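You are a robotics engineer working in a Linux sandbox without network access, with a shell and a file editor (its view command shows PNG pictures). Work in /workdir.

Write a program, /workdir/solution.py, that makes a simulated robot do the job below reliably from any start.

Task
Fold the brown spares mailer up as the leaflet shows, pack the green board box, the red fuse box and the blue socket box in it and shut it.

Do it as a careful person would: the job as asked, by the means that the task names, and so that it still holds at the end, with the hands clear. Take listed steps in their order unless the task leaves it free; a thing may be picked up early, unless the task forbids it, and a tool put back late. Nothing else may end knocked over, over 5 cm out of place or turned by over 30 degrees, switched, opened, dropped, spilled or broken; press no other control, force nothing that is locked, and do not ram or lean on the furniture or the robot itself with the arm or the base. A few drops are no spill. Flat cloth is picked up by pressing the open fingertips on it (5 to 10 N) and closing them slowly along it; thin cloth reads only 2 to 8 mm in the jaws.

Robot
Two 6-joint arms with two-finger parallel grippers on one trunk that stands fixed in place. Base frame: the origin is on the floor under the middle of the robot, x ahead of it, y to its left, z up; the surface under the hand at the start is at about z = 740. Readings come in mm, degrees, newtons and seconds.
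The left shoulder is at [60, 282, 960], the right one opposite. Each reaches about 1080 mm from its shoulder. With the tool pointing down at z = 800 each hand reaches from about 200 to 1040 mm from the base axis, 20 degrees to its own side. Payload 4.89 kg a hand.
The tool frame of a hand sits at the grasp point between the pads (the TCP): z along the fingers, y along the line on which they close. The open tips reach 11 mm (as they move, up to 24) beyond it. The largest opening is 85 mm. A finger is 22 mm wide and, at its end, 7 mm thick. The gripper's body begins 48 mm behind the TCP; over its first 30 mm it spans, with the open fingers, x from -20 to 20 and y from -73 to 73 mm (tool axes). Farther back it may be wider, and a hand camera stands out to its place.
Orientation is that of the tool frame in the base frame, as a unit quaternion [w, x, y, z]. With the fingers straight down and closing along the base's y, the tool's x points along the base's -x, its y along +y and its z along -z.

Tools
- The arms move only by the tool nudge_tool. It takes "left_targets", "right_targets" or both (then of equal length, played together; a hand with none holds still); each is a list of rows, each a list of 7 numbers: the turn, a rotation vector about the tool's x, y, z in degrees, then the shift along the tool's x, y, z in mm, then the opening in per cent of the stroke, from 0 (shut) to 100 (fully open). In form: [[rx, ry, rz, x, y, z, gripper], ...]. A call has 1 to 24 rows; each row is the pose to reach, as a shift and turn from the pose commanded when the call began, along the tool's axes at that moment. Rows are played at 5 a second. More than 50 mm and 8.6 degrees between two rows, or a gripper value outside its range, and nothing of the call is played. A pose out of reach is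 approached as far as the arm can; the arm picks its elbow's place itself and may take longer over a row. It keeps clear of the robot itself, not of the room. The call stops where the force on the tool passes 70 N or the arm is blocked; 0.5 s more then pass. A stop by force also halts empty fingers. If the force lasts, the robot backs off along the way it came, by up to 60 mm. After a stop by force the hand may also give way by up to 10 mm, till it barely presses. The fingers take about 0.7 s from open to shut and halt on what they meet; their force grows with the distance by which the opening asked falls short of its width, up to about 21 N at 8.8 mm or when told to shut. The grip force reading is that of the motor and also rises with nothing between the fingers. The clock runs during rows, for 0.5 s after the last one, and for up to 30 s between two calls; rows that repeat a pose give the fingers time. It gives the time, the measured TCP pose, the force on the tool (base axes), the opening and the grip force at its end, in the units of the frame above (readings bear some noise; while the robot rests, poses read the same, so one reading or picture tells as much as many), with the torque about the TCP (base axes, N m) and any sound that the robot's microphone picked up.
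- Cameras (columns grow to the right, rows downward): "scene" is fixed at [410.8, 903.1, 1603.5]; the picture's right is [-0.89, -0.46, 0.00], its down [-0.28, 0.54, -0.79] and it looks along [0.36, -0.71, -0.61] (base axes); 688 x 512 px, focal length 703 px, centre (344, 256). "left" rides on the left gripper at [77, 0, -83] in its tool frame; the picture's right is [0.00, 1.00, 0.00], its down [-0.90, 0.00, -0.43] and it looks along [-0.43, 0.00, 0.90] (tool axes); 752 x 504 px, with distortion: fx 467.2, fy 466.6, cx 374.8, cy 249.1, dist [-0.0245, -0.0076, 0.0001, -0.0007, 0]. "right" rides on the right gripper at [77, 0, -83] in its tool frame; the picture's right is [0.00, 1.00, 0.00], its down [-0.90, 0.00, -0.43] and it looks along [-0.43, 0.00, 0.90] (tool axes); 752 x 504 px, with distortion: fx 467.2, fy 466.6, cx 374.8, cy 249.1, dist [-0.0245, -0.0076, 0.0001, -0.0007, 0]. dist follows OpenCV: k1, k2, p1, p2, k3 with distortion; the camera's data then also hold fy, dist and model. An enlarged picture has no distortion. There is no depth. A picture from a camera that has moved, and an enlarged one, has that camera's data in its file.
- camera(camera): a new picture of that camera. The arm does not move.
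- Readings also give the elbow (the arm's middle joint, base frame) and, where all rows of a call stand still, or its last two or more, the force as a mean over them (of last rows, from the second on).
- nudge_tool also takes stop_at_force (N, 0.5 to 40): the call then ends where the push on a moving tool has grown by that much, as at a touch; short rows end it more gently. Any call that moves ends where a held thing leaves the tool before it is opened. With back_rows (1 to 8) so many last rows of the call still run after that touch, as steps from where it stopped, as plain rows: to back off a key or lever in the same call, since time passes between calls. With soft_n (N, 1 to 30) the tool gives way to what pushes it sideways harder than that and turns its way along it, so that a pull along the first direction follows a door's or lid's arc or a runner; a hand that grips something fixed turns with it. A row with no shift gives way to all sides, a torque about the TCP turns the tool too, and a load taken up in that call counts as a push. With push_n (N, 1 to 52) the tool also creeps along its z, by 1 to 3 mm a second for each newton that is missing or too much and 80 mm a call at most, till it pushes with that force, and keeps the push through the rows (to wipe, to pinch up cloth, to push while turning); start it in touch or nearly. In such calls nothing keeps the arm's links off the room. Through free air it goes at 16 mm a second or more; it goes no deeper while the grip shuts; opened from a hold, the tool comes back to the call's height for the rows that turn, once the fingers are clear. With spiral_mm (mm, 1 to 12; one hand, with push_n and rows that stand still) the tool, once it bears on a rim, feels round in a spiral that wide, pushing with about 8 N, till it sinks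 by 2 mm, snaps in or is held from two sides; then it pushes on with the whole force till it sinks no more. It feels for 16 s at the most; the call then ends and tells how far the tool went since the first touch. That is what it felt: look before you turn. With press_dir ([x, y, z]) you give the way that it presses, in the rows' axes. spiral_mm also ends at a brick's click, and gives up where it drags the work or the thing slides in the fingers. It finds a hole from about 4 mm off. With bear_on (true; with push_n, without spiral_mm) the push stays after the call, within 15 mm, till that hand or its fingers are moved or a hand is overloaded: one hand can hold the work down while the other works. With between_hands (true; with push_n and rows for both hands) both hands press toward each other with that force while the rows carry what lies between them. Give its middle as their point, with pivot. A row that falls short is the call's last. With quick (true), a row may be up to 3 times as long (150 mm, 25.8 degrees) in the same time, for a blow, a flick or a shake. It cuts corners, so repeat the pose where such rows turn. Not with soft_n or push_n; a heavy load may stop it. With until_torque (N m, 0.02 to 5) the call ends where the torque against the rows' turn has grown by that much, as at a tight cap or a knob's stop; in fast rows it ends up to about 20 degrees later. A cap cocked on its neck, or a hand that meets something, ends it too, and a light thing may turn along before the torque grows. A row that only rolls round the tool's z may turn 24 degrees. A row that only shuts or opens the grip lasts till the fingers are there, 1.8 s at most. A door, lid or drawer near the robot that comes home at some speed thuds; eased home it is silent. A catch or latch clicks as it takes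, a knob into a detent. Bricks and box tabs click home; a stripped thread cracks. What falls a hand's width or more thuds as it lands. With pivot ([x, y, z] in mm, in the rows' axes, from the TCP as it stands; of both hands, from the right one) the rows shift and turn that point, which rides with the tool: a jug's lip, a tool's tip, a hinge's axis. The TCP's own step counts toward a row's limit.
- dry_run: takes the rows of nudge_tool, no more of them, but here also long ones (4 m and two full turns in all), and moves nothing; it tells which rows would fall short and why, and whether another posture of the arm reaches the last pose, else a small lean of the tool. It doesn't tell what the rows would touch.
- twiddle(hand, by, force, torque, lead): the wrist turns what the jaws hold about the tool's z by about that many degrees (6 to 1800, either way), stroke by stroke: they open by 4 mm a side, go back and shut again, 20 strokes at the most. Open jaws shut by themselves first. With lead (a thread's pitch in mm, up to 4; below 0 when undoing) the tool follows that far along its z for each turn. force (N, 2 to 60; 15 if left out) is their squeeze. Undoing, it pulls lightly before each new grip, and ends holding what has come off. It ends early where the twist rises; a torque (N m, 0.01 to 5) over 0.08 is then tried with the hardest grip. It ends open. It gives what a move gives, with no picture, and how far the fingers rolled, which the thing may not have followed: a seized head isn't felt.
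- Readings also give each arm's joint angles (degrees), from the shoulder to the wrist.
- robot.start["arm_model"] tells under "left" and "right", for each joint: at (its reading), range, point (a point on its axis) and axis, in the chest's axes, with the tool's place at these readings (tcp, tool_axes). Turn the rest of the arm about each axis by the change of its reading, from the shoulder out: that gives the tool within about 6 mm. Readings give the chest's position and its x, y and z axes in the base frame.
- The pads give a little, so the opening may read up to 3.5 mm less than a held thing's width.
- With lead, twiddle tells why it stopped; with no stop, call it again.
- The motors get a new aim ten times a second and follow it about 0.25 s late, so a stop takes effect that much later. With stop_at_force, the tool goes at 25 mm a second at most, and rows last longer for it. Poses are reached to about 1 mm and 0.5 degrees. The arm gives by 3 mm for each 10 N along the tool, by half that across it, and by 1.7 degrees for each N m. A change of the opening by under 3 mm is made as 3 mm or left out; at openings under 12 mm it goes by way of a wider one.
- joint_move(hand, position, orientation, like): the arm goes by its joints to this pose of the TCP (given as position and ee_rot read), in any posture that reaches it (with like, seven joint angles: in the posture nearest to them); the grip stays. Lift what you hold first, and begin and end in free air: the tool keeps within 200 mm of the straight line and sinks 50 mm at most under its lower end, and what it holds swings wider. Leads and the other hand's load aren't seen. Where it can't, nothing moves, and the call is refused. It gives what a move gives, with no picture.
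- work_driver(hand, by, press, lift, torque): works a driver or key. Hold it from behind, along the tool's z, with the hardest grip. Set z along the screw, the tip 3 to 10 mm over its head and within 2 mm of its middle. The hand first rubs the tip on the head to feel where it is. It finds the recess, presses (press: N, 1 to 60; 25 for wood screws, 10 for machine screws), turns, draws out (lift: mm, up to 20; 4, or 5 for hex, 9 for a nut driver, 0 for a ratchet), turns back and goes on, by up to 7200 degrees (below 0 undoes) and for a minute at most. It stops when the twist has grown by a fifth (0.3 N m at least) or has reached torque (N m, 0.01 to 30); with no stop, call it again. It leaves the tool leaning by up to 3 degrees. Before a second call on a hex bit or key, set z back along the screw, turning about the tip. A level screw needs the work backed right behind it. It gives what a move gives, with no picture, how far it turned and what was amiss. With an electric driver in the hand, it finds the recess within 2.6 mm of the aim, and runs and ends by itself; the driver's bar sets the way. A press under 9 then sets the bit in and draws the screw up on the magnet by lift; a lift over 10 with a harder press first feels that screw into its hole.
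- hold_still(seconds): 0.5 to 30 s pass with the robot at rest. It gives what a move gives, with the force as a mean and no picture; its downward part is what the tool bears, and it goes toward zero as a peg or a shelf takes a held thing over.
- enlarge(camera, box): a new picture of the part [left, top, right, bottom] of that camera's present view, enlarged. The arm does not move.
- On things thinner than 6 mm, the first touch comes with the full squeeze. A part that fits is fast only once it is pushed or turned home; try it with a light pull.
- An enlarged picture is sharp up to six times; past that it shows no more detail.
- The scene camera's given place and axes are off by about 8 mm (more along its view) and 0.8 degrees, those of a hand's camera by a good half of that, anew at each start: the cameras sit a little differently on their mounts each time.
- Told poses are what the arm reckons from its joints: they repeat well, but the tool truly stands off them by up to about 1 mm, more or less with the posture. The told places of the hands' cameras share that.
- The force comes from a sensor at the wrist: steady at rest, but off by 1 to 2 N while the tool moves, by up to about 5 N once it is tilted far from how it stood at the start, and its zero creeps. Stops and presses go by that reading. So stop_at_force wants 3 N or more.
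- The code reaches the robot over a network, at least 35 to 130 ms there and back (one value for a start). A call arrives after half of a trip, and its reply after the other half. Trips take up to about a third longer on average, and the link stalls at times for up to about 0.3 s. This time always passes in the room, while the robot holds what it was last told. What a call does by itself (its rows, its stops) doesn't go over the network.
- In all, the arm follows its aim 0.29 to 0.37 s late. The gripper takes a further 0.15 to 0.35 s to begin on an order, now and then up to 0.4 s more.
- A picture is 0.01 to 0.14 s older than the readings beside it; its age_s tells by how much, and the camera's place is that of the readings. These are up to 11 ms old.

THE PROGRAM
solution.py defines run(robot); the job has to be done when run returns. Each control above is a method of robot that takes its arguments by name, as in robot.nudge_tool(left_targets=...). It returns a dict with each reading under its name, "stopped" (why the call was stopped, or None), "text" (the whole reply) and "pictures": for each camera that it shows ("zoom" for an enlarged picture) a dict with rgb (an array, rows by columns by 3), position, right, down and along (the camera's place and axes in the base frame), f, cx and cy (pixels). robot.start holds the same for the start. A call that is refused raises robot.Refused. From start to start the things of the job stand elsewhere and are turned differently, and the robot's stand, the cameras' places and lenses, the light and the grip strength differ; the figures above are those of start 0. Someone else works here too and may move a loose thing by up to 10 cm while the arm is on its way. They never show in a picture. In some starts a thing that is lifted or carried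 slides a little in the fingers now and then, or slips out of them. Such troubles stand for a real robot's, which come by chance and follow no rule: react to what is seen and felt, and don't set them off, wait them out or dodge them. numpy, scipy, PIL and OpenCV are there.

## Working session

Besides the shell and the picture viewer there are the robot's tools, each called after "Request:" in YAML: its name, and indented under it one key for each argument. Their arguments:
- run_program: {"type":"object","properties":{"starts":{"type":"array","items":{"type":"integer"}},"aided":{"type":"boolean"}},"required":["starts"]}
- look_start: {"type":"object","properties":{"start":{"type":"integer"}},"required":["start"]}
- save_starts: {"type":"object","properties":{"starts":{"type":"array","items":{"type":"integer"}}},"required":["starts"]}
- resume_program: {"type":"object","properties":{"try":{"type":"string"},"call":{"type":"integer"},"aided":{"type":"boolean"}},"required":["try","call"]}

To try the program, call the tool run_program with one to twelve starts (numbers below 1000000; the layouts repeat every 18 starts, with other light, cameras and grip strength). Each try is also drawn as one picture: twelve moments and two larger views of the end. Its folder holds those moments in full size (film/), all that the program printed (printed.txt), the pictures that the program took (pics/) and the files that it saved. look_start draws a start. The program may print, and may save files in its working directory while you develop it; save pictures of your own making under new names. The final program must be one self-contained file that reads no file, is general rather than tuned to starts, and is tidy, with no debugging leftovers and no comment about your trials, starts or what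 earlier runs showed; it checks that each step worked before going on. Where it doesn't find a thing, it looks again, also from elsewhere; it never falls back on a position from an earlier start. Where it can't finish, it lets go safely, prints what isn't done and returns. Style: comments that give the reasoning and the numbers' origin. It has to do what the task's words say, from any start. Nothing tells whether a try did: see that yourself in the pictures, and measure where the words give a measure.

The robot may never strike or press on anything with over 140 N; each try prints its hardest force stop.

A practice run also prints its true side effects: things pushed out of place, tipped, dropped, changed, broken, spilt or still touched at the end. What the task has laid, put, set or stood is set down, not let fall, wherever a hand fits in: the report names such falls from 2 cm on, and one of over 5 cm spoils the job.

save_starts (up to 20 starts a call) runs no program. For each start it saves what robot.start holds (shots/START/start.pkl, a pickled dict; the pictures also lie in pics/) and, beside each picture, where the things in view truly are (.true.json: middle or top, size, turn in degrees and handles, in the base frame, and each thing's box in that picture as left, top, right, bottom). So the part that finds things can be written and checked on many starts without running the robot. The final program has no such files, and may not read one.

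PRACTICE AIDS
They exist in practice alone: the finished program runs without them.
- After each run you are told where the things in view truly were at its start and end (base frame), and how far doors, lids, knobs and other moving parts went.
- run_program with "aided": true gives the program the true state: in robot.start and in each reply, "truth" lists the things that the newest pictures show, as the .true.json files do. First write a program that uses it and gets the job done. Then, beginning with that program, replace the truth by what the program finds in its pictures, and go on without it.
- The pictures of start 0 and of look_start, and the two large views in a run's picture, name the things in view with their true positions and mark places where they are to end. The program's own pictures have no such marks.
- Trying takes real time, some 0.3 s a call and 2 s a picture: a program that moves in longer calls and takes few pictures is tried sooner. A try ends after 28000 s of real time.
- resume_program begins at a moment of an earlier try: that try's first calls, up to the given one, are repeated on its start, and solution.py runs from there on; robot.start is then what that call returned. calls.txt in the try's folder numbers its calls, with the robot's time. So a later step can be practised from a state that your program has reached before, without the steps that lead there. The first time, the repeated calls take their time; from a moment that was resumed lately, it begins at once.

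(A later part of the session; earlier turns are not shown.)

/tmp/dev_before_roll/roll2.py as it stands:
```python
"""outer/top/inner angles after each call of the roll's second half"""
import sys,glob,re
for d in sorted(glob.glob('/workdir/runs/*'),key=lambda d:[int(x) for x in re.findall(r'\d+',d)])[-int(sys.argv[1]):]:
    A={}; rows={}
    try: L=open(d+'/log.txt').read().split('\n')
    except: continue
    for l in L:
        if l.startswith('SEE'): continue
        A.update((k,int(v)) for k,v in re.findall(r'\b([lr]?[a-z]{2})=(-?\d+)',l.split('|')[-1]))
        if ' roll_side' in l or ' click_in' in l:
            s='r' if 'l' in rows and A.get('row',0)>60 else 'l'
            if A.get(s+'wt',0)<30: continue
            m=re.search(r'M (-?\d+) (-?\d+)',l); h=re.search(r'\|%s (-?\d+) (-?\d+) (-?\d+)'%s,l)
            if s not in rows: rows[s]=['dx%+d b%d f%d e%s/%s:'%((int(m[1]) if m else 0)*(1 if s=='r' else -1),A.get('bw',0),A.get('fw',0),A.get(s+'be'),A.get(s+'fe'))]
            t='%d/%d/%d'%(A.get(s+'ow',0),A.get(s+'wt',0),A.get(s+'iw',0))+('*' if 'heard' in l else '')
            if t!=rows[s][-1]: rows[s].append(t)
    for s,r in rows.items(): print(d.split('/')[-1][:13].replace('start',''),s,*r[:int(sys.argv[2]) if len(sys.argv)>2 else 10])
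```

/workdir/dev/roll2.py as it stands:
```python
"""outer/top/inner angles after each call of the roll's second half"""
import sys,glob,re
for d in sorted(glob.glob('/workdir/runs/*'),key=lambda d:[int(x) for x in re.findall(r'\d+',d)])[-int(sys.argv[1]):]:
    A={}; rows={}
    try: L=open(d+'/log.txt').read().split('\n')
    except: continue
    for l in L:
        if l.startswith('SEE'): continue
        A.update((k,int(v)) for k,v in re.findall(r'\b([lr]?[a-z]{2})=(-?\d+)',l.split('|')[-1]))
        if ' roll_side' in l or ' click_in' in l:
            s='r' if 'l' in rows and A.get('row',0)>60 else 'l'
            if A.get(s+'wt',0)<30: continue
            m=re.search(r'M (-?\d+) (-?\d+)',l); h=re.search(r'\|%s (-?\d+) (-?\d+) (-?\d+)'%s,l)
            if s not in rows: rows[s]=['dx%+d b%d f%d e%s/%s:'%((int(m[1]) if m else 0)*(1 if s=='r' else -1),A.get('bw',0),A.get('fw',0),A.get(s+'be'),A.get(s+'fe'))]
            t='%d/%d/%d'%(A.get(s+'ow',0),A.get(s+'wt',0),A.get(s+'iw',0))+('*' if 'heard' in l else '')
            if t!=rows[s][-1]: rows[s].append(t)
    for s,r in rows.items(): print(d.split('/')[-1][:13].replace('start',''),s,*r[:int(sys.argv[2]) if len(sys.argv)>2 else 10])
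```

Request:
run_program:
  starts: [100,101,102,103,104,105,106,107,112,113]
  aided: true

```text
start 100: the program ran to its end; ended at 633 s after 279 calls; force stops 0; side effects: none; picture: runs/054_start100/film.png
truly, at the start (base frame, mm): brown spares mailer middle [762.0, -92.0, 741.0], turned -98.0 degrees; green board box middle [920.0, 238.0, 748.0], turned 76.0 degrees; brown spares mailer inside top [766.0, -93.0, 743.0], turned -98.0 degrees; red fuse box middle [923.0, -313.0, 748.0], turned -18.0 degrees; blue socket box middle [1046.0, -281.0, 748.0], turned -49.0 degrees; brown spares mailer right front ear middle [664.0, -193.0, 741.0], turned to -0.0 degrees (shut 90.0, open 0.0); brown spares mailer right inner wall middle [735.0, -281.0, 741.0], turned to 0.0 degrees (shut 90.0, open 0.0); brown spares mailer right wall top middle [740.0, -249.0, 741.0], turned to 0.0 degrees (shut 90.0, open 0.0); brown spares mailer left front ear middle [696.0, 32.0, 741.0], turned to -0.0 degrees (shut 90.0, open 0.0); brown spares mailer right outer wall middle [744.0, -215.0, 741.0], turned to -0.0 degrees (shut 90.0, open 0.0); brown spares mailer left inner wall middle [789.0, 97.0, 741.0], turned to 0.0 degrees (shut 90.0, open 0.0); brown spares mailer left wall top middle [784.0, 64.0, 741.0], turned to 0.0 degrees (shut 90.0, open 0.0); brown spares mailer front wall middle [678.0, -80.0, 741.0], turned to 0.0 degrees (shut 90.0, open 0.0); brown spares mailer left outer wall middle [779.0, 31.0, 741.0], turned to -0.0 degrees (shut 90.0, open 0.0); brown spares mailer right back ear middle [828.0, -217.0, 741.0], turned to 0.0 degrees (shut 90.0, open 0.0)
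truly, at the end (base frame, mm): brown spares mailer right wall top middle [710.0, -90.0, 803.0], turned to 81.4 degrees (shut 90.0, open 0.0); brown spares mailer left wall top middle [714.0, 91.0, 803.0], turned to 82.0 degrees (shut 90.0, open 0.0); brown spares mailer right lid wing middle [711.0, -78.0, 778.0], turned to 98.1 degrees (shut 90.0, open 0.0); brown spares mailer left lid wing middle [715.0, 80.0, 778.0], turned to 94.9 degrees (shut 90.0, open 0.0); brown spares mailer right outer wall middle [710.0, -93.0, 772.0], turned to 89.6 degrees (shut 90.0, open 0.0); brown spares mailer right inner wall middle [710.0, -86.0, 774.0], turned to 97.9 degrees (shut 90.0, open 0.0); brown spares mailer left outer wall middle [714.0, 94.0, 772.0], turned to 89.6 degrees (shut 90.0, open 0.0); brown spares mailer left inner wall middle [714.0, 87.0, 773.0], turned to 97.2 degrees (shut 90.0, open 0.0); brown spares mailer lid middle [712.0, 0.0, 801.0], turned to 90.9 degrees (shut 90.0, open 0.0); brown spares mailer tuck flap middle [661.0, 2.0, 772.0], turned to 88.7 degrees (shut 90.0, open 0.0); brown spares mailer front wall middle [658.0, 2.0, 772.0], turned to 89.3 degrees (shut 90.0, open 0.0); brown spares mailer back wall middle [765.0, -1.0, 772.0], turned to 91.1 degrees (shut 90.0, open 0.0)
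truly, parts that move: brown spares mailer right front ear turns from 90 (shut) to 0 (open) degrees: -0 at the start, -1.6 to 153.4 on the way, 89.5 at the end; brown spares mailer right inner wall turns from 90 (shut) to 0 (open) degrees: 0 at the start, 0 to 108.9 on the way, 97.9 at the end; brown spares mailer right wall top turns from 90 (shut) to 0 (open) degrees: 0 at the start, 0 to 99.6 on the way, 81.4 at the end; brown spares mailer left front ear turns from 90 (shut) to 0 (open) degrees: -0 at the start, -1.6 to 151.3 on the way, 89.5 at the end; brown spares mailer right outer wall turns from 90 (shut) to 0 (open) degrees: -0 at the start, -0 to 90.4 on the way, 89.6 at the end; brown spares mailer left inner wall turns from 90 (shut) to 0 (open) degrees: 0 at the start, 0 to 108.8 on the way, 97.2 at the end; brown spares mailer left wall top turns from 90 (shut) to 0 (open) degrees: 0 at the start, -0.4 to 99.3 on the way, 82 at the end; brown spares mailer front wall turns from 90 (shut) to 0 (open) degrees: 0 at the start, -0.3 to 135.2 on the way, 89.3 at the end
The mailer is folded, packed and shut.

start 101: the program ran to its end; ended at 682 s after 291 calls; force stops 0; side effects: none; picture: runs/054_start101/film.png
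truly, at the start (base frame, mm): brown spares mailer middle [777.0, -24.0, 741.0], turned 3.0 degrees; green board box middle [1028.0, 338.0, 748.0], turned 79.0 degrees; brown spares mailer inside top [777.0, -20.0, 743.0], turned 3.0 degrees; red fuse box middle [875.0, -185.0, 748.0], turned -164.0 degrees; blue socket box middle [941.0, -357.0, 748.0], turned -41.0 degrees; brown spares mailer left front ear middle [668.0, -113.0, 741.0], turned to -0.0 degrees (shut 90.0, open 0.0); brown spares mailer front wall middle [782.0, -108.0, 741.0], turned to 0.0 degrees (shut 90.0, open 0.0); brown spares mailer left outer wall middle [653.0, -30.0, 741.0], turned to -0.0 degrees (shut 90.0, open 0.0); brown spares mailer left wall top middle [620.0, -32.0, 741.0], turned to -0.0 degrees (shut 90.0, open 0.0); brown spares mailer left inner wall middle [586.0, -34.0, 741.0], turned to -0.0 degrees (shut 90.0, open 0.0); brown spares mailer left lid wing middle [664.0, 139.0, 741.0], turned to 0.0 degrees (shut 90.0, open 0.0); brown spares mailer right front ear middle [895.0, -101.0, 741.0], turned to -0.0 degrees (shut 90.0, open 0.0); brown spares mailer left back ear middle [659.0, 53.0, 741.0], turned to 0.0 degrees (shut 90.0, open 0.0); brown spares mailer tuck flap middle [765.0, 223.0, 741.0], turned to -0.0 degrees (shut 90.0, open 0.0); brown spares mailer lid middle [769.0, 144.0, 741.0], turned to -0.0 degrees (shut 90.0, open 0.0); brown spares mailer back wall middle [773.0, 61.0, 741.0], turned to -0.0 degrees (shut 90.0, open 0.0)
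truly, at the end (base frame, mm): brown spares mailer right wall top middle [655.0, -90.0, 803.0], turned to 82.2 degrees (shut 90.0, open 0.0); brown spares mailer left wall top middle [657.0, 90.0, 803.0], turned to 81.5 degrees (shut 90.0, open 0.0); brown spares mailer right lid wing middle [656.0, -80.0, 778.0], turned to 95.4 degrees (shut 90.0, open 0.0); brown spares mailer left lid wing middle [657.0, 79.0, 778.0], turned to 96.2 degrees (shut 90.0, open 0.0); brown spares mailer right outer wall middle [655.0, -94.0, 772.0], turned to 89.6 degrees (shut 90.0, open 0.0); brown spares mailer right inner wall middle [655.0, -87.0, 773.0], turned to 97.1 degrees (shut 90.0, open 0.0); brown spares mailer left outer wall middle [657.0, 93.0, 772.0], turned to 89.6 degrees (shut 90.0, open 0.0); brown spares mailer left inner wall middle [657.0, 86.0, 774.0], turned to 97.8 degrees (shut 90.0, open 0.0); brown spares mailer lid middle [656.0, 0.0, 801.0], turned to 90.9 degrees (shut 90.0, open 0.0); brown spares mailer tuck flap middle [605.0, 0.0, 772.0], turned to 88.7 degrees (shut 90.0, open 0.0); brown spares mailer front wall middle [602.0, 0.0, 772.0], turned to 89.2 degrees (shut 90.0, open 0.0); brown spares mailer back wall middle [709.0, 0.0, 772.0], turned to 91.1 degrees (shut 90.0, open 0.0)
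truly, parts that move: brown spares mailer left front ear turns from 90 (shut) to 0 (open) degrees: -0 at the start, -0 to 149 on the way, 89.5 at the end; brown spares mailer front wall turns from 90 (shut) to 0 (open) degrees: 0 at the start, -0.3 to 133.4 on the way, 89.2 at the end; brown spares mailer left outer wall turns from 90 (shut) to 0 (open) degrees: -0 at the start, -0 to 90.4 on the way, 89.6 at the end; brown spares mailer left wall top turns from 90 (shut) to 0 (open) degrees: -0 at the start, -0 to 99.4 on the way, 81.5 at the end; brown spares mailer left inner wall turns from 90 (shut) to 0 (open) degrees: -0 at the start, -0 to 108.9 on the way, 97.8 at the end; brown spares mailer left lid wing turns from 90 (shut) to 0 (open) degrees: 0 at the start, 0 to 163.5 on the way, 96.2 at the end; brown spares mailer right front ear turns from 90 (shut) to 0 (open) degrees: -0 at the start, -0 to 154 on the way, 89.5 at the end; brown spares mailer left back ear turns from 90 (shut) to 0 (open) degrees: 0 at the start, -1.2 to 145.5 on the way, 89.5 at the end
The mailer is folded, packed and shut.

start 102: the program ran to its end; ended at 675 s after 294 calls; force stops 0; side effects: none; picture: runs/054_start102/film.png
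truly, at the start (base frame, mm): brown spares mailer middle [714.0, 127.0, 741.0], turned -84.0 degrees; green board box middle [860.0, 342.0, 748.0], turned 48.0 degrees; brown spares mailer inside top [718.0, 128.0, 743.0], turned -84.0 degrees; red fuse box middle [985.0, -190.0, 748.0], turned -153.0 degrees; blue socket box middle [887.0, -124.0, 748.0], turned 87.0 degrees; brown spares mailer left inner wall middle [696.0, 318.0, 741.0], turned to 0.0 degrees (shut 90.0, open 0.0); brown spares mailer left front ear middle [621.0, 233.0, 741.0], turned to -0.0 degrees (shut 90.0, open 0.0); brown spares mailer left wall top middle [699.0, 285.0, 741.0], turned to 0.0 degrees (shut 90.0, open 0.0); brown spares mailer left outer wall middle [702.0, 251.0, 741.0], turned to -0.0 degrees (shut 90.0, open 0.0); brown spares mailer left back ear middle [786.0, 249.0, 741.0], turned to 0.0 degrees (shut 90.0, open 0.0); brown spares mailer right front ear middle [643.0, 6.0, 741.0], turned to -0.0 degrees (shut 90.0, open 0.0); brown spares mailer front wall middle [631.0, 119.0, 741.0], turned to 0.0 degrees (shut 90.0, open 0.0); brown spares mailer right inner wall middle [733.0, -63.0, 741.0], turned to 0.0 degrees (shut 90.0, open 0.0); brown spares mailer right wall top middle [730.0, -30.0, 741.0], turned to 0.0 degrees (shut 90.0, open 0.0); brown spares mailer right outer wall middle [727.0, 4.0, 741.0], turned to -0.0 degrees (shut 90.0, open 0.0); brown spares mailer back wall middle [799.0, 136.0, 741.0], turned to -0.0 degrees (shut 90.0, open 0.0)
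truly, at the end (base frame, mm): brown spares mailer left wall top middle [652.0, 94.0, 803.0], turned to 82.6 degrees (shut 90.0, open 0.0); brown spares mailer right wall top middle [656.0, -87.0, 803.0], turned to 81.6 degrees (shut 90.0, open 0.0); brown spares mailer left lid wing middle [653.0, 83.0, 779.0], turned to 96.6 degrees (shut 90.0, open 0.0); brown spares mailer right lid wing middle [657.0, -76.0, 779.0], turned to 95.7 degrees (shut 90.0, open 0.0); brown spares mailer left outer wall middle [652.0, 97.0, 772.0], turned to 89.6 degrees (shut 90.0, open 0.0); brown spares mailer left inner wall middle [652.0, 90.0, 773.0], turned to 96.7 degrees (shut 90.0, open 0.0); brown spares mailer right outer wall middle [656.0, -90.0, 772.0], turned to 89.6 degrees (shut 90.0, open 0.0); brown spares mailer right inner wall middle [656.0, -83.0, 774.0], turned to 97.6 degrees (shut 90.0, open 0.0); brown spares mailer lid middle [654.0, 4.0, 801.0], turned to 90.5 degrees (shut 90.0, open 0.0); brown spares mailer tuck flap middle [603.0, 2.0, 772.0], turned to 89.1 degrees (shut 90.0, open 0.0); brown spares mailer front wall middle [600.0, 2.0, 772.0], turned to 89.2 degrees (shut 90.0, open 0.0); brown spares mailer back wall middle [707.0, 5.0, 772.0], turned to 91.2 degrees (shut 90.0, open 0.0)
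truly, parts that move: brown spares mailer left inner wall turns from 90 (shut) to 0 (open) degrees: 0 at the start, -0.1 to 99.5 on the way, 96.7 at the end; brown spares mailer left front ear turns from 90 (shut) to 0 (open) degrees: -0 at the start, -0 to 149.8 on the way, 89.5 at the end; brown spares mailer left wall top turns from 90 (shut) to 0 (open) degrees: 0 at the start, -0.2 to 98.6 on the way, 82.6 at the end; brown spares mailer left outer wall turns from 90 (shut) to 0 (open) degrees: -0 at the start, -0 to 90.1 on the way, 89.6 at the end; brown spares mailer left back ear turns from 90 (shut) to 0 (open) degrees: 0 at the start, -1.2 to 146.1 on the way, 89.5 at the end; brown spares mailer right front ear turns from 90 (shut) to 0 (open) degrees: -0 at the start, -0 to 152.8 on the way, 89.5 at the end; brown spares mailer front wall turns from 90 (shut) to 0 (open) degrees: 0 at the start, -0.2 to 131.5 on the way, 89.2 at the end; brown spares mailer right inner wall turns from 90 (shut) to 0 (open) degrees: 0 at the start, 0 to 99.7 on the way, 97.6 at the end
The mailer is folded, packed and shut.

start 103: the program ran to its end; ended at 804 s after 326 calls; force stops 0; side effects: none; picture: runs/054_start103/film.png
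truly, at the start (base frame, mm): brown spares mailer middle [822.0, 150.0, 741.0], turned 69.0 degrees; green board box middle [1046.0, 227.0, 748.0], turned -34.0 degrees; brown spares mailer inside top [818.0, 151.0, 743.0], turned 69.0 degrees; red fuse box middle [726.0, -243.0, 748.0], turned -25.0 degrees; blue socket box middle [707.0, -130.0, 748.0], turned -26.0 degrees; brown spares mailer right lid wing middle [704.0, 308.0, 741.0], turned to 0.0 degrees (shut 90.0, open 0.0); brown spares mailer lid middle [666.0, 211.0, 741.0], turned to -0.0 degrees (shut 90.0, open 0.0); brown spares mailer right back ear middle [786.0, 286.0, 741.0], turned to 0.0 degrees (shut 90.0, open 0.0); brown spares mailer back wall middle [743.0, 181.0, 741.0], turned to -0.0 degrees (shut 90.0, open 0.0); brown spares mailer tuck flap middle [592.0, 240.0, 741.0], turned to -0.0 degrees (shut 90.0, open 0.0); brown spares mailer right outer wall middle [867.0, 265.0, 741.0], turned to -0.0 degrees (shut 90.0, open 0.0); brown spares mailer left lid wing middle [628.0, 114.0, 741.0], turned to 0.0 degrees (shut 90.0, open 0.0); brown spares mailer right wall top middle [879.0, 297.0, 741.0], turned to 0.0 degrees (shut 90.0, open 0.0); brown spares mailer left back ear middle [703.0, 74.0, 741.0], turned to 0.0 degrees (shut 90.0, open 0.0); brown spares mailer right inner wall middle [892.0, 328.0, 741.0], turned to 0.0 degrees (shut 90.0, open 0.0); brown spares mailer right front ear middle [941.0, 226.0, 741.0], turned to -0.0 degrees (shut 90.0, open 0.0)
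truly, at the end (base frame, mm): brown spares mailer left wall top middle [647.0, 149.0, 803.0], turned to 81.3 degrees (shut 90.0, open 0.0); brown spares mailer right wall top middle [647.0, -31.0, 803.0], turned to 81.5 degrees (shut 90.0, open 0.0); brown spares mailer left lid wing middle [647.0, 138.0, 780.0], turned to 98.7 degrees (shut 90.0, open 0.0); brown spares mailer right lid wing middle [647.0, -20.0, 779.0], turned to 96.7 degrees (shut 90.0, open 0.0); brown spares mailer left outer wall middle [647.0, 153.0, 772.0], turned to 89.6 degrees (shut 90.0, open 0.0); brown spares mailer right outer wall middle [647.0, -34.0, 772.0], turned to 89.6 degrees (shut 90.0, open 0.0); brown spares mailer left inner wall middle [647.0, 146.0, 774.0], turned to 97.9 degrees (shut 90.0, open 0.0); brown spares mailer right inner wall middle [647.0, -27.0, 774.0], turned to 97.8 degrees (shut 90.0, open 0.0); brown spares mailer lid middle [647.0, 59.0, 802.0], turned to 89.8 degrees (shut 90.0, open 0.0); brown spares mailer back wall middle [700.0, 59.0, 772.0], turned to 91.1 degrees (shut 90.0, open 0.0); brown spares mailer tuck flap middle [596.0, 59.0, 774.0], turned to 89.9 degrees (shut 90.0, open 0.0); brown spares mailer front wall middle [593.0, 59.0, 772.0], turned to 89.2 degrees (shut 90.0, open 0.0)
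truly, parts that move: brown spares mailer right lid wing turns from 90 (shut) to 0 (open) degrees: 0 at the start, 0 to 162.6 on the way, 96.7 at the end; brown spares mailer lid turns from 90 (shut) to 0 (open) degrees: -0 at the start, -0.9 to 89.8 on the way, 89.8 at the end; brown spares mailer right back ear turns from 90 (shut) to 0 (open) degrees: 0 at the start, -1.3 to 143 on the way, 89.5 at the end; brown spares mailer back wall turns from 90 (shut) to 0 (open) degrees: -0 at the start, -0.4 to 91.3 on the way, 91.1 at the end; brown spares mailer tuck flap turns from 90 (shut) to 0 (open) degrees: -0 at the start, -0 to 115.8 on the way, 89.9 at the end; brown spares mailer right outer wall turns from 90 (shut) to 0 (open) degrees: -0 at the start, -0.3 to 90.4 on the way, 89.6 at the end; brown spares mailer left lid wing turns from 90 (shut) to 0 (open) degrees: 0 at the start, 0 to 166.4 on the way, 98.7 at the end; brown spares mailer right wall top turns from 90 (shut) to 0 (open) degrees: 0 at the start, -0.2 to 99.7 on the way, 81.5 at the end
The mailer is folded, packed and shut.

start 104: the program ran to its end; ended at 643 s after 288 calls; force stops 0; side effects: none; picture: runs/054_start104/film.png
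truly, at the start (base frame, mm): brown spares mailer middle [753.0, 130.0, 741.0], turned -95.0 degrees; green board box middle [937.0, 347.0, 748.0], turned -73.0 degrees; brown spares mailer inside top [757.0, 129.0, 743.0], turned -95.0 degrees; red fuse box middle [829.0, -148.0, 748.0], turned -126.0 degrees; blue socket box middle [805.0, -242.0, 748.0], turned -31.0 degrees; brown spares mailer right inner wall middle [735.0, -61.0, 741.0], turned to 0.0 degrees (shut 90.0, open 0.0); brown spares mailer right wall top middle [738.0, -28.0, 741.0], turned to 0.0 degrees (shut 90.0, open 0.0); brown spares mailer right front ear middle [660.0, 24.0, 741.0], turned to -0.0 degrees (shut 90.0, open 0.0); brown spares mailer right outer wall middle [741.0, 6.0, 741.0], turned to -0.0 degrees (shut 90.0, open 0.0); brown spares mailer left front ear middle [680.0, 250.0, 741.0], turned to -0.0 degrees (shut 90.0, open 0.0); brown spares mailer front wall middle [669.0, 137.0, 741.0], turned to 0.0 degrees (shut 90.0, open 0.0); brown spares mailer right back ear middle [825.0, 9.0, 741.0], turned to 0.0 degrees (shut 90.0, open 0.0); brown spares mailer left wall top middle [767.0, 287.0, 741.0], turned to 0.0 degrees (shut 90.0, open 0.0); brown spares mailer left inner wall middle [770.0, 320.0, 741.0], turned to 0.0 degrees (shut 90.0, open 0.0); brown spares mailer left outer wall middle [764.0, 253.0, 741.0], turned to -0.0 degrees (shut 90.0, open 0.0); brown spares mailer right lid wing middle [910.0, 10.0, 741.0], turned to 0.0 degrees (shut 90.0, open 0.0)
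truly, at the end (base frame, mm): brown spares mailer left wall top middle [657.0, 97.0, 803.0], turned to 81.6 degrees (shut 90.0, open 0.0); brown spares mailer right wall top middle [656.0, -84.0, 803.0], turned to 81.1 degrees (shut 90.0, open 0.0); brown spares mailer left lid wing middle [657.0, 86.0, 779.0], turned to 96.2 degrees (shut 90.0, open 0.0); brown spares mailer right lid wing middle [656.0, -73.0, 779.0], turned to 96.2 degrees (shut 90.0, open 0.0); brown spares mailer left outer wall middle [657.0, 100.0, 772.0], turned to 89.6 degrees (shut 90.0, open 0.0); brown spares mailer left inner wall middle [657.0, 93.0, 774.0], turned to 97.6 degrees (shut 90.0, open 0.0); brown spares mailer right outer wall middle [656.0, -87.0, 772.0], turned to 89.6 degrees (shut 90.0, open 0.0); brown spares mailer right inner wall middle [656.0, -80.0, 774.0], turned to 98.2 degrees (shut 90.0, open 0.0); brown spares mailer lid middle [656.0, 6.0, 801.0], turned to 90.4 degrees (shut 90.0, open 0.0); brown spares mailer tuck flap middle [605.0, 7.0, 773.0], turned to 89.2 degrees (shut 90.0, open 0.0); brown spares mailer front wall middle [602.0, 7.0, 772.0], turned to 89.2 degrees (shut 90.0, open 0.0); brown spares mailer back wall middle [709.0, 6.0, 772.0], turned to 91.2 degrees (shut 90.0, open 0.0)
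truly, parts that move: brown spares mailer right inner wall turns from 90 (shut) to 0 (open) degrees: 0 at the start, 0 to 108.7 on the way, 98.2 at the end; brown spares mailer right wall top turns from 90 (shut) to 0 (open) degrees: 0 at the start, -0.8 to 98.3 on the way, 81.1 at the end; brown spares mailer right front ear turns from 90 (shut) to 0 (open) degrees: -0 at the start, -0 to 151.1 on the way, 89.5 at the end; brown spares mailer right outer wall turns from 90 (shut) to 0 (open) degrees: -0 at the start, -0 to 90 on the way, 89.6 at the end; brown spares mailer left front ear turns from 90 (shut) to 0 (open) degrees: -0 at the start, -0 to 151.9 on the way, 89.5 at the end; brown spares mailer front wall turns from 90 (shut) to 0 (open) degrees: 0 at the start, -0.3 to 133.6 on the way, 89.2 at the end; brown spares mailer right back ear turns from 90 (shut) to 0 (open) degrees: 0 at the start, -5.5 to 141.1 on the way, 89.5 at the end; brown spares mailer left wall top turns from 90 (shut) to 0 (open) degrees: 0 at the start, 0 to 98.2 on the way, 81.6 at the end
The mailer is folded, packed and shut.

start 105: the program ran to its end; ended at 682 s after 296 calls; force stops 0; side effects: none; picture: runs/054_start105/film.png
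truly, at the start (base frame, mm): brown spares mailer middle [713.0, 37.0, 741.0], turned -60.0 degrees; green board box middle [823.0, 413.0, 748.0], turned -93.0 degrees; brown spares mailer inside top [716.0, 39.0, 743.0], turned -60.0 degrees; red fuse box middle [941.0, -184.0, 748.0], turned -113.0 degrees; blue socket box middle [774.0, -364.0, 748.0], turned 15.0 degrees; brown spares mailer left inner wall middle [618.0, 203.0, 741.0], turned to 0.0 degrees (shut 90.0, open 0.0); brown spares mailer left wall top middle [635.0, 174.0, 741.0], turned to 0.0 degrees (shut 90.0, open 0.0); brown spares mailer left outer wall middle [651.0, 145.0, 741.0], turned to -0.0 degrees (shut 90.0, open 0.0); brown spares mailer left back ear middle [729.0, 177.0, 741.0], turned to 0.0 degrees (shut 90.0, open 0.0); brown spares mailer right front ear middle [697.0, -103.0, 741.0], turned to -0.0 degrees (shut 90.0, open 0.0); brown spares mailer left lid wing middle [807.0, 211.0, 741.0], turned to 0.0 degrees (shut 90.0, open 0.0); brown spares mailer left front ear middle [584.0, 95.0, 741.0], turned to -0.0 degrees (shut 90.0, open 0.0); brown spares mailer front wall middle [640.0, -4.0, 741.0], turned to 0.0 degrees (shut 90.0, open 0.0); brown spares mailer right outer wall middle [775.0, -70.0, 741.0], turned to -0.0 degrees (shut 90.0, open 0.0); brown spares mailer right wall top middle [791.0, -100.0, 741.0], turned to 0.0 degrees (shut 90.0, open 0.0); brown spares mailer right inner wall middle [808.0, -129.0, 741.0], turned to 0.0 degrees (shut 90.0, open 0.0)
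truly, at the end (base frame, mm): brown spares mailer left wall top middle [659.0, 87.0, 803.0], turned to 81.3 degrees (shut 90.0, open 0.0); brown spares mailer right wall top middle [660.0, -93.0, 803.0], turned to 81.1 degrees (shut 90.0, open 0.0); brown spares mailer left lid wing middle [659.0, 77.0, 779.0], turned to 95.5 degrees (shut 90.0, open 0.0); brown spares mailer right lid wing middle [660.0, -83.0, 779.0], turned to 95.3 degrees (shut 90.0, open 0.0); brown spares mailer left outer wall middle [659.0, 91.0, 772.0], turned to 89.6 degrees (shut 90.0, open 0.0); brown spares mailer left inner wall middle [659.0, 84.0, 774.0], turned to 97.9 degrees (shut 90.0, open 0.0); brown spares mailer right outer wall middle [660.0, -96.0, 772.0], turned to 89.6 degrees (shut 90.0, open 0.0); brown spares mailer right inner wall middle [660.0, -89.0, 774.0], turned to 98.1 degrees (shut 90.0, open 0.0); brown spares mailer lid middle [660.0, -3.0, 801.0], turned to 90.3 degrees (shut 90.0, open 0.0); brown spares mailer tuck flap middle [608.0, -3.0, 773.0], turned to 89.3 degrees (shut 90.0, open 0.0); brown spares mailer front wall middle [605.0, -3.0, 772.0], turned to 89.2 degrees (shut 90.0, open 0.0); brown spares mailer back wall middle [713.0, -2.0, 772.0], turned to 91.2 degrees (shut 90.0, open 0.0)
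truly, parts that move: brown spares mailer left inner wall turns from 90 (shut) to 0 (open) degrees: 0 at the start, 0 to 109.5 on the way, 97.9 at the end; brown spares mailer left wall top turns from 90 (shut) to 0 (open) degrees: 0 at the start, 0 to 95.4 on the way, 81.3 at the end; brown spares mailer left outer wall turns from 90 (shut) to 0 (open) degrees: -0 at the start, -0 to 90.4 on the way, 89.6 at the end; brown spares mailer left back ear turns from 90 (shut) to 0 (open) degrees: 0 at the start, -1.2 to 143.5 on the way, 89.5 at the end; brown spares mailer right front ear turns from 90 (shut) to 0 (open) degrees: -0 at the start, -2.2 to 151.4 on the way, 89.5 at the end; brown spares mailer left lid wing turns from 90 (shut) to 0 (open) degrees: 0 at the start, 0 to 163.3 on the way, 95.5 at the end; brown spares mailer left front ear turns from 90 (shut) to 0 (open) degrees: -0 at the start, -2.2 to 152.5 on the way, 89.5 at the end; brown spares mailer front wall turns from 90 (shut) to 0 (open) degrees: 0 at the start, -0.1 to 135.6 on the way, 89.2 at the end
The mailer is folded, packed and shut.

start 106: the program ran to its end; ended at 644 s after 282 calls; force stops 0; side effects: none; picture: runs/054_start106/film.png
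truly, at the start (base frame, mm): brown spares mailer middle [757.0, 145.0, 741.0], turned -115.0 degrees; green board box middle [739.0, 387.0, 748.0], turned 112.0 degrees; brown spares mailer inside top [761.0, 143.0, 743.0], turned -115.0 degrees; red fuse box middle [979.0, -223.0, 748.0], turned 94.0 degrees; blue socket box middle [859.0, -360.0, 748.0], turned 12.0 degrees; brown spares mailer right inner wall middle [676.0, -28.0, 741.0], turned to 0.0 degrees (shut 90.0, open 0.0); brown spares mailer left front ear middle [730.0, 283.0, 741.0], turned to -0.0 degrees (shut 90.0, open 0.0); brown spares mailer right wall top middle [690.0, 2.0, 741.0], turned to 0.0 degrees (shut 90.0, open 0.0); brown spares mailer left wall top middle [824.0, 288.0, 741.0], turned to 0.0 degrees (shut 90.0, open 0.0); brown spares mailer left inner wall middle [839.0, 318.0, 741.0], turned to 0.0 degrees (shut 90.0, open 0.0); brown spares mailer left outer wall middle [810.0, 257.0, 741.0], turned to -0.0 degrees (shut 90.0, open 0.0); brown spares mailer front wall middle [681.0, 180.0, 741.0], turned to 0.0 degrees (shut 90.0, open 0.0); brown spares mailer right outer wall middle [705.0, 32.0, 741.0], turned to -0.0 degrees (shut 90.0, open 0.0); brown spares mailer right back ear middle [784.0, 6.0, 741.0], turned to 0.0 degrees (shut 90.0, open 0.0); brown spares mailer right front ear middle [634.0, 77.0, 741.0], turned to -0.0 degrees (shut 90.0, open 0.0); brown spares mailer left back ear middle [881.0, 212.0, 741.0], turned to 0.0 degrees (shut 90.0, open 0.0)
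truly, at the end (base frame, mm): brown spares mailer left wall top middle [660.0, 94.0, 803.0], turned to 81.8 degrees (shut 90.0, open 0.0); brown spares mailer right wall top middle [658.0, -86.0, 803.0], turned to 81.9 degrees (shut 90.0, open 0.0); brown spares mailer left lid wing middle [661.0, 84.0, 778.0], turned to 96.2 degrees (shut 90.0, open 0.0); brown spares mailer right lid wing middle [659.0, -76.0, 778.0], turned to 95.3 degrees (shut 90.0, open 0.0); brown spares mailer left outer wall middle [660.0, 98.0, 772.0], turned to 89.6 degrees (shut 90.0, open 0.0); brown spares mailer right outer wall middle [658.0, -89.0, 772.0], turned to 89.6 degrees (shut 90.0, open 0.0); brown spares mailer left inner wall middle [660.0, 91.0, 774.0], turned to 97.5 degrees (shut 90.0, open 0.0); brown spares mailer right inner wall middle [658.0, -82.0, 773.0], turned to 97.3 degrees (shut 90.0, open 0.0); brown spares mailer lid middle [660.0, 4.0, 801.0], turned to 90.9 degrees (shut 90.0, open 0.0); brown spares mailer front wall middle [605.0, 5.0, 772.0], turned to 89.2 degrees (shut 90.0, open 0.0); brown spares mailer tuck flap middle [608.0, 5.0, 772.0], turned to 88.7 degrees (shut 90.0, open 0.0); brown spares mailer back wall middle [713.0, 4.0, 772.0], turned to 91.2 degrees (shut 90.0, open 0.0)
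truly, parts that move: brown spares mailer right inner wall turns from 90 (shut) to 0 (open) degrees: 0 at the start, 0 to 98.8 on the way, 97.3 at the end; brown spares mailer left front ear turns from 90 (shut) to 0 (open) degrees: -0 at the start, -0 to 153.2 on the way, 89.5 at the end; brown spares mailer right wall top turns from 90 (shut) to 0 (open) degrees: 0 at the start, -0.6 to 99.7 on the way, 81.9 at the end; brown spares mailer left wall top turns from 90 (shut) to 0 (open) degrees: 0 at the start, 0 to 99.5 on the way, 81.8 at the end; brown spares mailer left inner wall turns from 90 (shut) to 0 (open) degrees: 0 at the start, 0 to 109 on the way, 97.5 at the end; brown spares mailer left outer wall turns from 90 (shut) to 0 (open) degrees: -0 at the start, -0 to 90.4 on the way, 89.6 at the end; brown spares mailer front wall turns from 90 (shut) to 0 (open) degrees: 0 at the start, -0.2 to 132.8 on the way, 89.2 at the end; brown spares mailer right outer wall turns from 90 (shut) to 0 (open) degrees: -0 at the start, -0 to 90.4 on the way, 89.6 at the end
The mailer is folded, packed and shut.

start 107: the program ran to its end; ended at 717 s after 310 calls; force stops 0; side effects: none; picture: runs/054_start107/film.png
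truly, at the start (base frame, mm): brown spares mailer middle [723.0, 54.0, 741.0], turned -92.0 degrees; green board box middle [813.0, 402.0, 748.0], turned 35.0 degrees; brown spares mailer inside top [727.0, 54.0, 743.0], turned -92.0 degrees; red fuse box middle [987.0, -73.0, 748.0], turned -172.0 degrees; blue socket box middle [1038.0, -139.0, 748.0], turned -175.0 degrees; brown spares mailer right front ear middle [636.0, -57.0, 741.0], turned to -0.0 degrees (shut 90.0, open 0.0); brown spares mailer left front ear middle [643.0, 171.0, 741.0], turned to -0.0 degrees (shut 90.0, open 0.0); brown spares mailer right inner wall middle [717.0, -137.0, 741.0], turned to 0.0 degrees (shut 90.0, open 0.0); brown spares mailer right wall top middle [718.0, -104.0, 741.0], turned to 0.0 degrees (shut 90.0, open 0.0); brown spares mailer right outer wall middle [719.0, -70.0, 741.0], turned to -0.0 degrees (shut 90.0, open 0.0); brown spares mailer front wall middle [639.0, 57.0, 741.0], turned to -0.0 degrees (shut 90.0, open 0.0); brown spares mailer left wall top middle [728.0, 212.0, 741.0], turned to 0.0 degrees (shut 90.0, open 0.0); brown spares mailer left inner wall middle [729.0, 245.0, 741.0], turned to 0.0 degrees (shut 90.0, open 0.0); brown spares mailer left outer wall middle [727.0, 178.0, 741.0], turned to -0.0 degrees (shut 90.0, open 0.0); brown spares mailer right back ear middle [802.0, -62.0, 741.0], turned to 0.0 degrees (shut 90.0, open 0.0); brown spares mailer left back ear middle [809.0, 165.0, 741.0], turned to 0.0 degrees (shut 90.0, open 0.0)
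truly, at the end (base frame, mm): brown spares mailer left wall top middle [701.0, 95.0, 803.0], turned to 81.1 degrees (shut 90.0, open 0.0); brown spares mailer right wall top middle [704.0, -85.0, 803.0], turned to 81.1 degrees (shut 90.0, open 0.0); brown spares mailer left lid wing middle [702.0, 85.0, 779.0], turned to 96.8 degrees (shut 90.0, open 0.0); brown spares mailer right lid wing middle [704.0, -74.0, 779.0], turned to 97.1 degrees (shut 90.0, open 0.0); brown spares mailer left outer wall middle [701.0, 99.0, 772.0], turned to 89.6 degrees (shut 90.0, open 0.0); brown spares mailer right outer wall middle [704.0, -88.0, 772.0], turned to 89.6 degrees (shut 90.0, open 0.0); brown spares mailer left inner wall middle [701.0, 92.0, 774.0], turned to 98.1 degrees (shut 90.0, open 0.0); brown spares mailer right inner wall middle [704.0, -81.0, 774.0], turned to 98.1 degrees (shut 90.0, open 0.0); brown spares mailer lid middle [703.0, 5.0, 801.0], turned to 90.3 degrees (shut 90.0, open 0.0); brown spares mailer tuck flap middle [651.0, 4.0, 773.0], turned to 89.3 degrees (shut 90.0, open 0.0); brown spares mailer front wall middle [648.0, 4.0, 772.0], turned to 89.2 degrees (shut 90.0, open 0.0); brown spares mailer back wall middle [756.0, 6.0, 772.0], turned to 91.2 degrees (shut 90.0, open 0.0)
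truly, parts that move: brown spares mailer right front ear turns from 90 (shut) to 0 (open) degrees: -0 at the start, -0 to 155 on the way, 89.5 at the end; brown spares mailer left front ear turns from 90 (shut) to 0 (open) degrees: -0 at the start, -0 to 147.6 on the way, 89.5 at the end; brown spares mailer right inner wall turns from 90 (shut) to 0 (open) degrees: 0 at the start, 0 to 109 on the way, 98.1 at the end; brown spares mailer right wall top turns from 90 (shut) to 0 (open) degrees: 0 at the start, -0.8 to 99.3 on the way, 81.1 at the end; brown spares mailer right outer wall turns from 90 (shut) to 0 (open) degrees: -0 at the start, -0 to 90.3 on the way, 89.6 at the end; brown spares mailer front wall turns from 90 (shut) to 0 (open) degrees: -0 at the start, -0.2 to 131.1 on the way, 89.2 at the end; brown spares mailer left wall top turns from 90 (shut) to 0 (open) degrees: 0 at the start, 0 to 99.7 on the way, 81.1 at the end; brown spares mailer left inner wall turns from 90 (shut) to 0 (open) degrees: 0 at the start, 0 to 108.7 on the way, 98.1 at the end
The mailer is folded, packed and shut.

start 112: the program ran to its end; ended at 631 s after 265 calls; force stops 0; side effects: none; picture: runs/054_start112/film.png
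truly, at the start (base frame, mm): brown spares mailer middle [728.0, -108.0, 741.0], turned -91.0 degrees; green board box middle [811.0, 345.0, 748.0], turned -120.0 degrees; brown spares mailer inside top [732.0, -108.0, 743.0], turned -91.0 degrees; red fuse box middle [915.0, -387.0, 748.0], turned 154.0 degrees; blue socket box middle [957.0, -276.0, 748.0], turned -110.0 degrees; brown spares mailer right inner wall middle [725.0, -299.0, 741.0], turned to 0.0 degrees (shut 90.0, open 0.0); brown spares mailer right wall top middle [726.0, -266.0, 741.0], turned to 0.0 degrees (shut 90.0, open 0.0); brown spares mailer left front ear middle [646.0, 7.0, 741.0], turned to -0.0 degrees (shut 90.0, open 0.0); brown spares mailer right outer wall middle [726.0, -232.0, 741.0], turned to -0.0 degrees (shut 90.0, open 0.0); brown spares mailer left inner wall middle [731.0, 83.0, 741.0], turned to 0.0 degrees (shut 90.0, open 0.0); brown spares mailer right front ear middle [643.0, -220.0, 741.0], turned to -0.0 degrees (shut 90.0, open 0.0); brown spares mailer left wall top middle [730.0, 50.0, 741.0], turned to 0.0 degrees (shut 90.0, open 0.0); brown spares mailer left outer wall middle [730.0, 16.0, 741.0], turned to -0.0 degrees (shut 90.0, open 0.0); brown spares mailer right back ear middle [809.0, -223.0, 741.0], turned to 0.0 degrees (shut 90.0, open 0.0); brown spares mailer front wall middle [644.0, -107.0, 741.0], turned to -0.0 degrees (shut 90.0, open 0.0); brown spares mailer right lid wing middle [894.0, -215.0, 741.0], turned to 0.0 degrees (shut 90.0, open 0.0)
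truly, at the end (base frame, mm): brown spares mailer right wall top middle [708.0, -89.0, 803.0], turned to 81.0 degrees (shut 90.0, open 0.0); brown spares mailer left wall top middle [710.0, 91.0, 803.0], turned to 81.6 degrees (shut 90.0, open 0.0); brown spares mailer right lid wing middle [708.0, -78.0, 781.0], turned to 97.0 degrees (shut 90.0, open 0.0); brown spares mailer left lid wing middle [709.0, 81.0, 781.0], turned to 96.1 degrees (shut 90.0, open 0.0); brown spares mailer right outer wall middle [708.0, -93.0, 772.0], turned to 89.6 degrees (shut 90.0, open 0.0); brown spares mailer left outer wall middle [710.0, 94.0, 772.0], turned to 89.6 degrees (shut 90.0, open 0.0); brown spares mailer right inner wall middle [708.0, -86.0, 774.0], turned to 98.2 degrees (shut 90.0, open 0.0); brown spares mailer left inner wall middle [710.0, 87.0, 774.0], turned to 97.6 degrees (shut 90.0, open 0.0); brown spares mailer lid middle [709.0, 1.0, 804.0], turned to 87.5 degrees (shut 90.0, open 0.0); brown spares mailer tuck flap middle [658.0, 1.0, 778.0], turned to 92.0 degrees (shut 90.0, open 0.0); brown spares mailer front wall middle [655.0, 2.0, 772.0], turned to 89.2 degrees (shut 90.0, open 0.0); brown spares mailer back wall middle [762.0, 0.0, 772.0], turned to 91.2 degrees (shut 90.0, open 0.0)
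truly, parts that move: brown spares mailer right inner wall turns from 90 (shut) to 0 (open) degrees: 0 at the start, 0 to 109 on the way, 98.2 at the end; brown spares mailer right wall top turns from 90 (shut) to 0 (open) degrees: 0 at the start, -0.5 to 99.4 on the way, 81 at the end; brown spares mailer left front ear turns from 90 (shut) to 0 (open) degrees: -0 at the start, -0 to 151.6 on the way, 89.5 at the end; brown spares mailer right outer wall turns from 90 (shut) to 0 (open) degrees: -0 at the start, -0 to 90.2 on the way, 89.6 at the end; brown spares mailer left inner wall turns from 90 (shut) to 0 (open) degrees: 0 at the start, 0 to 109.3 on the way, 97.6 at the end; brown spares mailer right front ear turns from 90 (shut) to 0 (open) degrees: -0 at the start, -0 to 151.4 on the way, 89.5 at the end; brown spares mailer left wall top turns from 90 (shut) to 0 (open) degrees: 0 at the start, 0 to 99.6 on the way, 81.6 at the end; brown spares mailer left outer wall turns from 90 (shut) to 0 (open) degrees: -0 at the start, -0 to 90.4 on the way, 89.6 at the end
The mailer is folded, packed and shut.

start 113: the program ran to its end; ended at 103 s after 73 calls; force stops 0; side effects: none; picture: runs/054_start113/film.png
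truly, at the start (base frame, mm): brown spares mailer middle [721.0, 104.0, 741.0], turned -122.0 degrees; green board box middle [937.0, 351.0, 748.0], turned -3.0 degrees; brown spares mailer inside top [725.0, 101.0, 743.0], turned -122.0 degrees; red fuse box middle [764.0, -249.0, 748.0], turned -36.0 degrees; blue socket box middle [1020.0, -225.0, 748.0], turned 158.0 degrees; brown spares mailer right inner wall middle [619.0, -58.0, 741.0], turned to 0.0 degrees (shut 90.0, open 0.0); brown spares mailer right wall top middle [637.0, -30.0, 741.0], turned to 0.0 degrees (shut 90.0, open 0.0); brown spares mailer right outer wall middle [655.0, -1.0, 741.0], turned to -0.0 degrees (shut 90.0, open 0.0); brown spares mailer right front ear middle [590.0, 52.0, 741.0], turned to -0.0 degrees (shut 90.0, open 0.0); brown spares mailer right back ear middle [731.0, -37.0, 741.0], turned to 0.0 degrees (shut 90.0, open 0.0); brown spares mailer left front ear middle [712.0, 244.0, 741.0], turned to -0.0 degrees (shut 90.0, open 0.0); brown spares mailer front wall middle [650.0, 149.0, 741.0], turned to 0.0 degrees (shut 90.0, open 0.0); brown spares mailer right lid wing middle [807.0, -74.0, 741.0], turned to 0.0 degrees (shut 90.0, open 0.0); brown spares mailer left outer wall middle [787.0, 208.0, 741.0], turned to -0.0 degrees (shut 90.0, open 0.0); brown spares mailer left wall top middle [805.0, 237.0, 741.0], turned to 0.0 degrees (shut 90.0, open 0.0); brown spares mailer left inner wall middle [823.0, 265.0, 741.0], turned to 0.0 degrees (shut 90.0, open 0.0)
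truly, at the end (base frame, mm): brown spares mailer middle [600.0, 9.0, 742.0], turned -90.0 degrees; green board box middle [937.0, 351.0, 748.0], turned -3.0 degrees; red fuse box middle [764.0, -249.0, 748.0], turned -36.0 degrees; blue socket box middle [1097.0, -278.0, 748.0], turned 156.0 degrees; brown spares mailer left inner wall middle [601.0, 200.0, 742.0], turned to -0.0 degrees (shut 90.0, open 0.0); brown spares mailer right inner wall middle [599.0, -182.0, 742.0], turned to -0.0 degrees (shut 90.0, open 0.0); brown spares mailer left wall top middle [600.0, 167.0, 742.0], turned to -0.0 degrees (shut 90.0, open 0.0); brown spares mailer right wall top middle [599.0, -149.0, 742.0], turned to 0.0 degrees (shut 90.0, open 0.0); brown spares mailer left back ear middle [683.0, 122.0, 742.0], turned to 0.1 degrees (shut 90.0, open 0.0); brown spares mailer left outer wall middle [600.0, 133.0, 742.0], turned to 0.0 degrees (shut 90.0, open 0.0); brown spares mailer right back ear middle [682.0, -105.0, 742.0], turned to 0.2 degrees (shut 90.0, open 0.0); brown spares mailer left lid wing middle [768.0, 112.0, 742.0], turned to 0.1 degrees (shut 90.0, open 0.0); brown spares mailer right outer wall middle [599.0, -115.0, 742.0], turned to 0.1 degrees (shut 90.0, open 0.0); brown spares mailer right lid wing middle [767.0, -96.0, 742.0], turned to 0.1 degrees (shut 90.0, open 0.0)
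truly, parts that move: brown spares mailer right inner wall turns from 90 (shut) to 0 (open) degrees: 0 at the start, 0 to 0 on the way, -0 at the end; brown spares mailer right wall top turns from 90 (shut) to 0 (open) degrees: 0 at the start, 0 to 0 on the way, 0 at the end; brown spares mailer right outer wall turns from 90 (shut) to 0 (open) degrees: -0 at the start, -0 to 0.1 on the way, 0.1 at the end; brown spares mailer right front ear turns from 90 (shut) to 0 (open) degrees: -0 at the start, -0 to -0 on the way, 0 at the end; brown spares mailer right back ear turns from 90 (shut) to 0 (open) degrees: 0 at the start, 0 to 0.2 on the way, 0.2 at the end; brown spares mailer left front ear turns from 90 (shut) to 0 (open) degrees: -0 at the start, -0 to -0 on the way, 0 at the end; brown spares mailer front wall turns from 90 (shut) to 0 (open) degrees: 0 at the start, 0 to 0 on the way, 0 at the end; brown spares mailer right lid wing turns from 90 (shut) to 0 (open) degrees: 0 at the start, 0 to 0.1 on the way, 0.1 at the end
Stopped: the blue socket box is out of reach.  Not done: sliding it to the bench's edge, raising front and back wall, turning the ears in, locking the side walls, packing the boxes, turning the wings in, shutting the lid
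```

```bash
cd /workdir; python3 dev/sum.py 10 | sed 's/\[place_b fit 0.[78][^]]*\] [^]]*\]//g; s/\[lower_lid@[^]]*\]//'; python3 dev/roll2.py 10 7 | cut -c1-100 | awk '{print $1,$2,$3,$9,$10,$11}' | paste - - 
```

```text
054_start100 drags 2 setdowns 4 letgo 0 [survey fit 0.97 err [5.  0.4] -0.2]   held b86 f86 click@1 [roll_side@154 (right hand): the held thing left the tool] click@1  END 279
054_start101 drags 2 setdowns 5 letgo 0  held b85 f85 click@1 click@0 click@0 [pinch_tuck@264 (left hand): the held thing left the tool;] END 291
054_start102 drags 2 setdowns 5 letgo 0 [survey fit 0.98 err [-3.1 -5.7] 0.4] [miss clear_b red]   [miss place_b red] held b86 f88 click@0 click@0 click@0 click@0  END 294
054_start103 drags 4 setdowns 5 letgo 0  [place_b fit 0.13 err [-62.3  20.6] -34.2]    held b84 f86 [roll_side@176 (left hand): the held thing left the tool;] click@1 [roll_side@195 (right hand): the held thing left the tool] click@1  END 326
054_start104 drags 2 setdowns 4 letgo 0 [survey fit 0.98 err [-4.7 -2.5] 0.5]   held b87 f85 click@1 [roll_side@153 (right hand): the held thing left the tool] click@1  END 288
054_start105 drags 2 setdowns 4 letgo 0 [miss clear_b red]   [miss place_b red] held b87 f84 click@1 [roll_side@161 (right hand): the held thing left the tool] click@1  END 296
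054_start106 drags 2 setdowns 4 letgo 0   held b86 f86 [roll_side@141 (left hand): the held thing left the tool;] click@1 [roll_side@159 (right hand): the held thing left the tool] [roll_side@161 (right hand): the held thing left the tool] click@1 END 282
054_start107 drags 2 setdowns 5 letgo 0 [miss clear_b red] [miss clear_b blue]   [miss place_b red] [miss place_b blue] held b87 f89 [roll_side@157 (left hand): the held thing left the tool;] click@1 [roll_side@175 (right hand): the held thing left the tool] click@1  END 310
054_start112 drags 2 setdowns 3 letgo 0   held b88 f86 [roll_side@124 (left hand): the held thing left the tool;] click@1 [roll_side@142 (right hand): the held thing left the tool] click@1  END 265
054_start113 drags 2 setdowns 0 letgo 0 [survey fit 0.99 err [ 2.2 -4.7] 0.0]   [FAILED place_blank GiveUp('the blue socket box is out of reach')] END 73
054_100 l dx+0 88/94/9 90/99/22 90/99/40	054_100 r dx+1 89/95/9 89/100/23 89/100/42
054_101 l dx+0 90/96/9 90/99/25 90/99/42	054_101 r dx+0 88/95/9 88/98/26 88/98/44
054_102 l dx-1 88/96/9 88/99/26 88/99/44	054_102 r dx+0 88/97/9 88/97/26 88/97/45
054_103 l dx+1 90/96/9 90/99/24 90/99/43	054_103 r dx+1 90/96/8 90/100/24 90/100/41
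054_104 l dx-1 88/97/9 88/97/24 88/97/43	054_104 r dx+0 89/97/9 89/97/28 89/97/45
054_105 l dx+1 90/92/12 90/92/30 90/92/51	054_105 r dx+1 90/95/9 90/100/23 90/100/41
054_106 l dx+1 89/93/9 89/100/22 89/100/41	054_106 r dx+0 89/96/9 89/100/24 89/100/41
054_107 l dx+1 90/94/9 90/100/21 90/100/40	054_107 r dx+0 89/95/9 89/99/25 89/99/42
054_112 l dx+0 88/95/9 90/100/23 90/100/41	054_112 r dx+1 88/94/9 88/99/24 88/99/42
```

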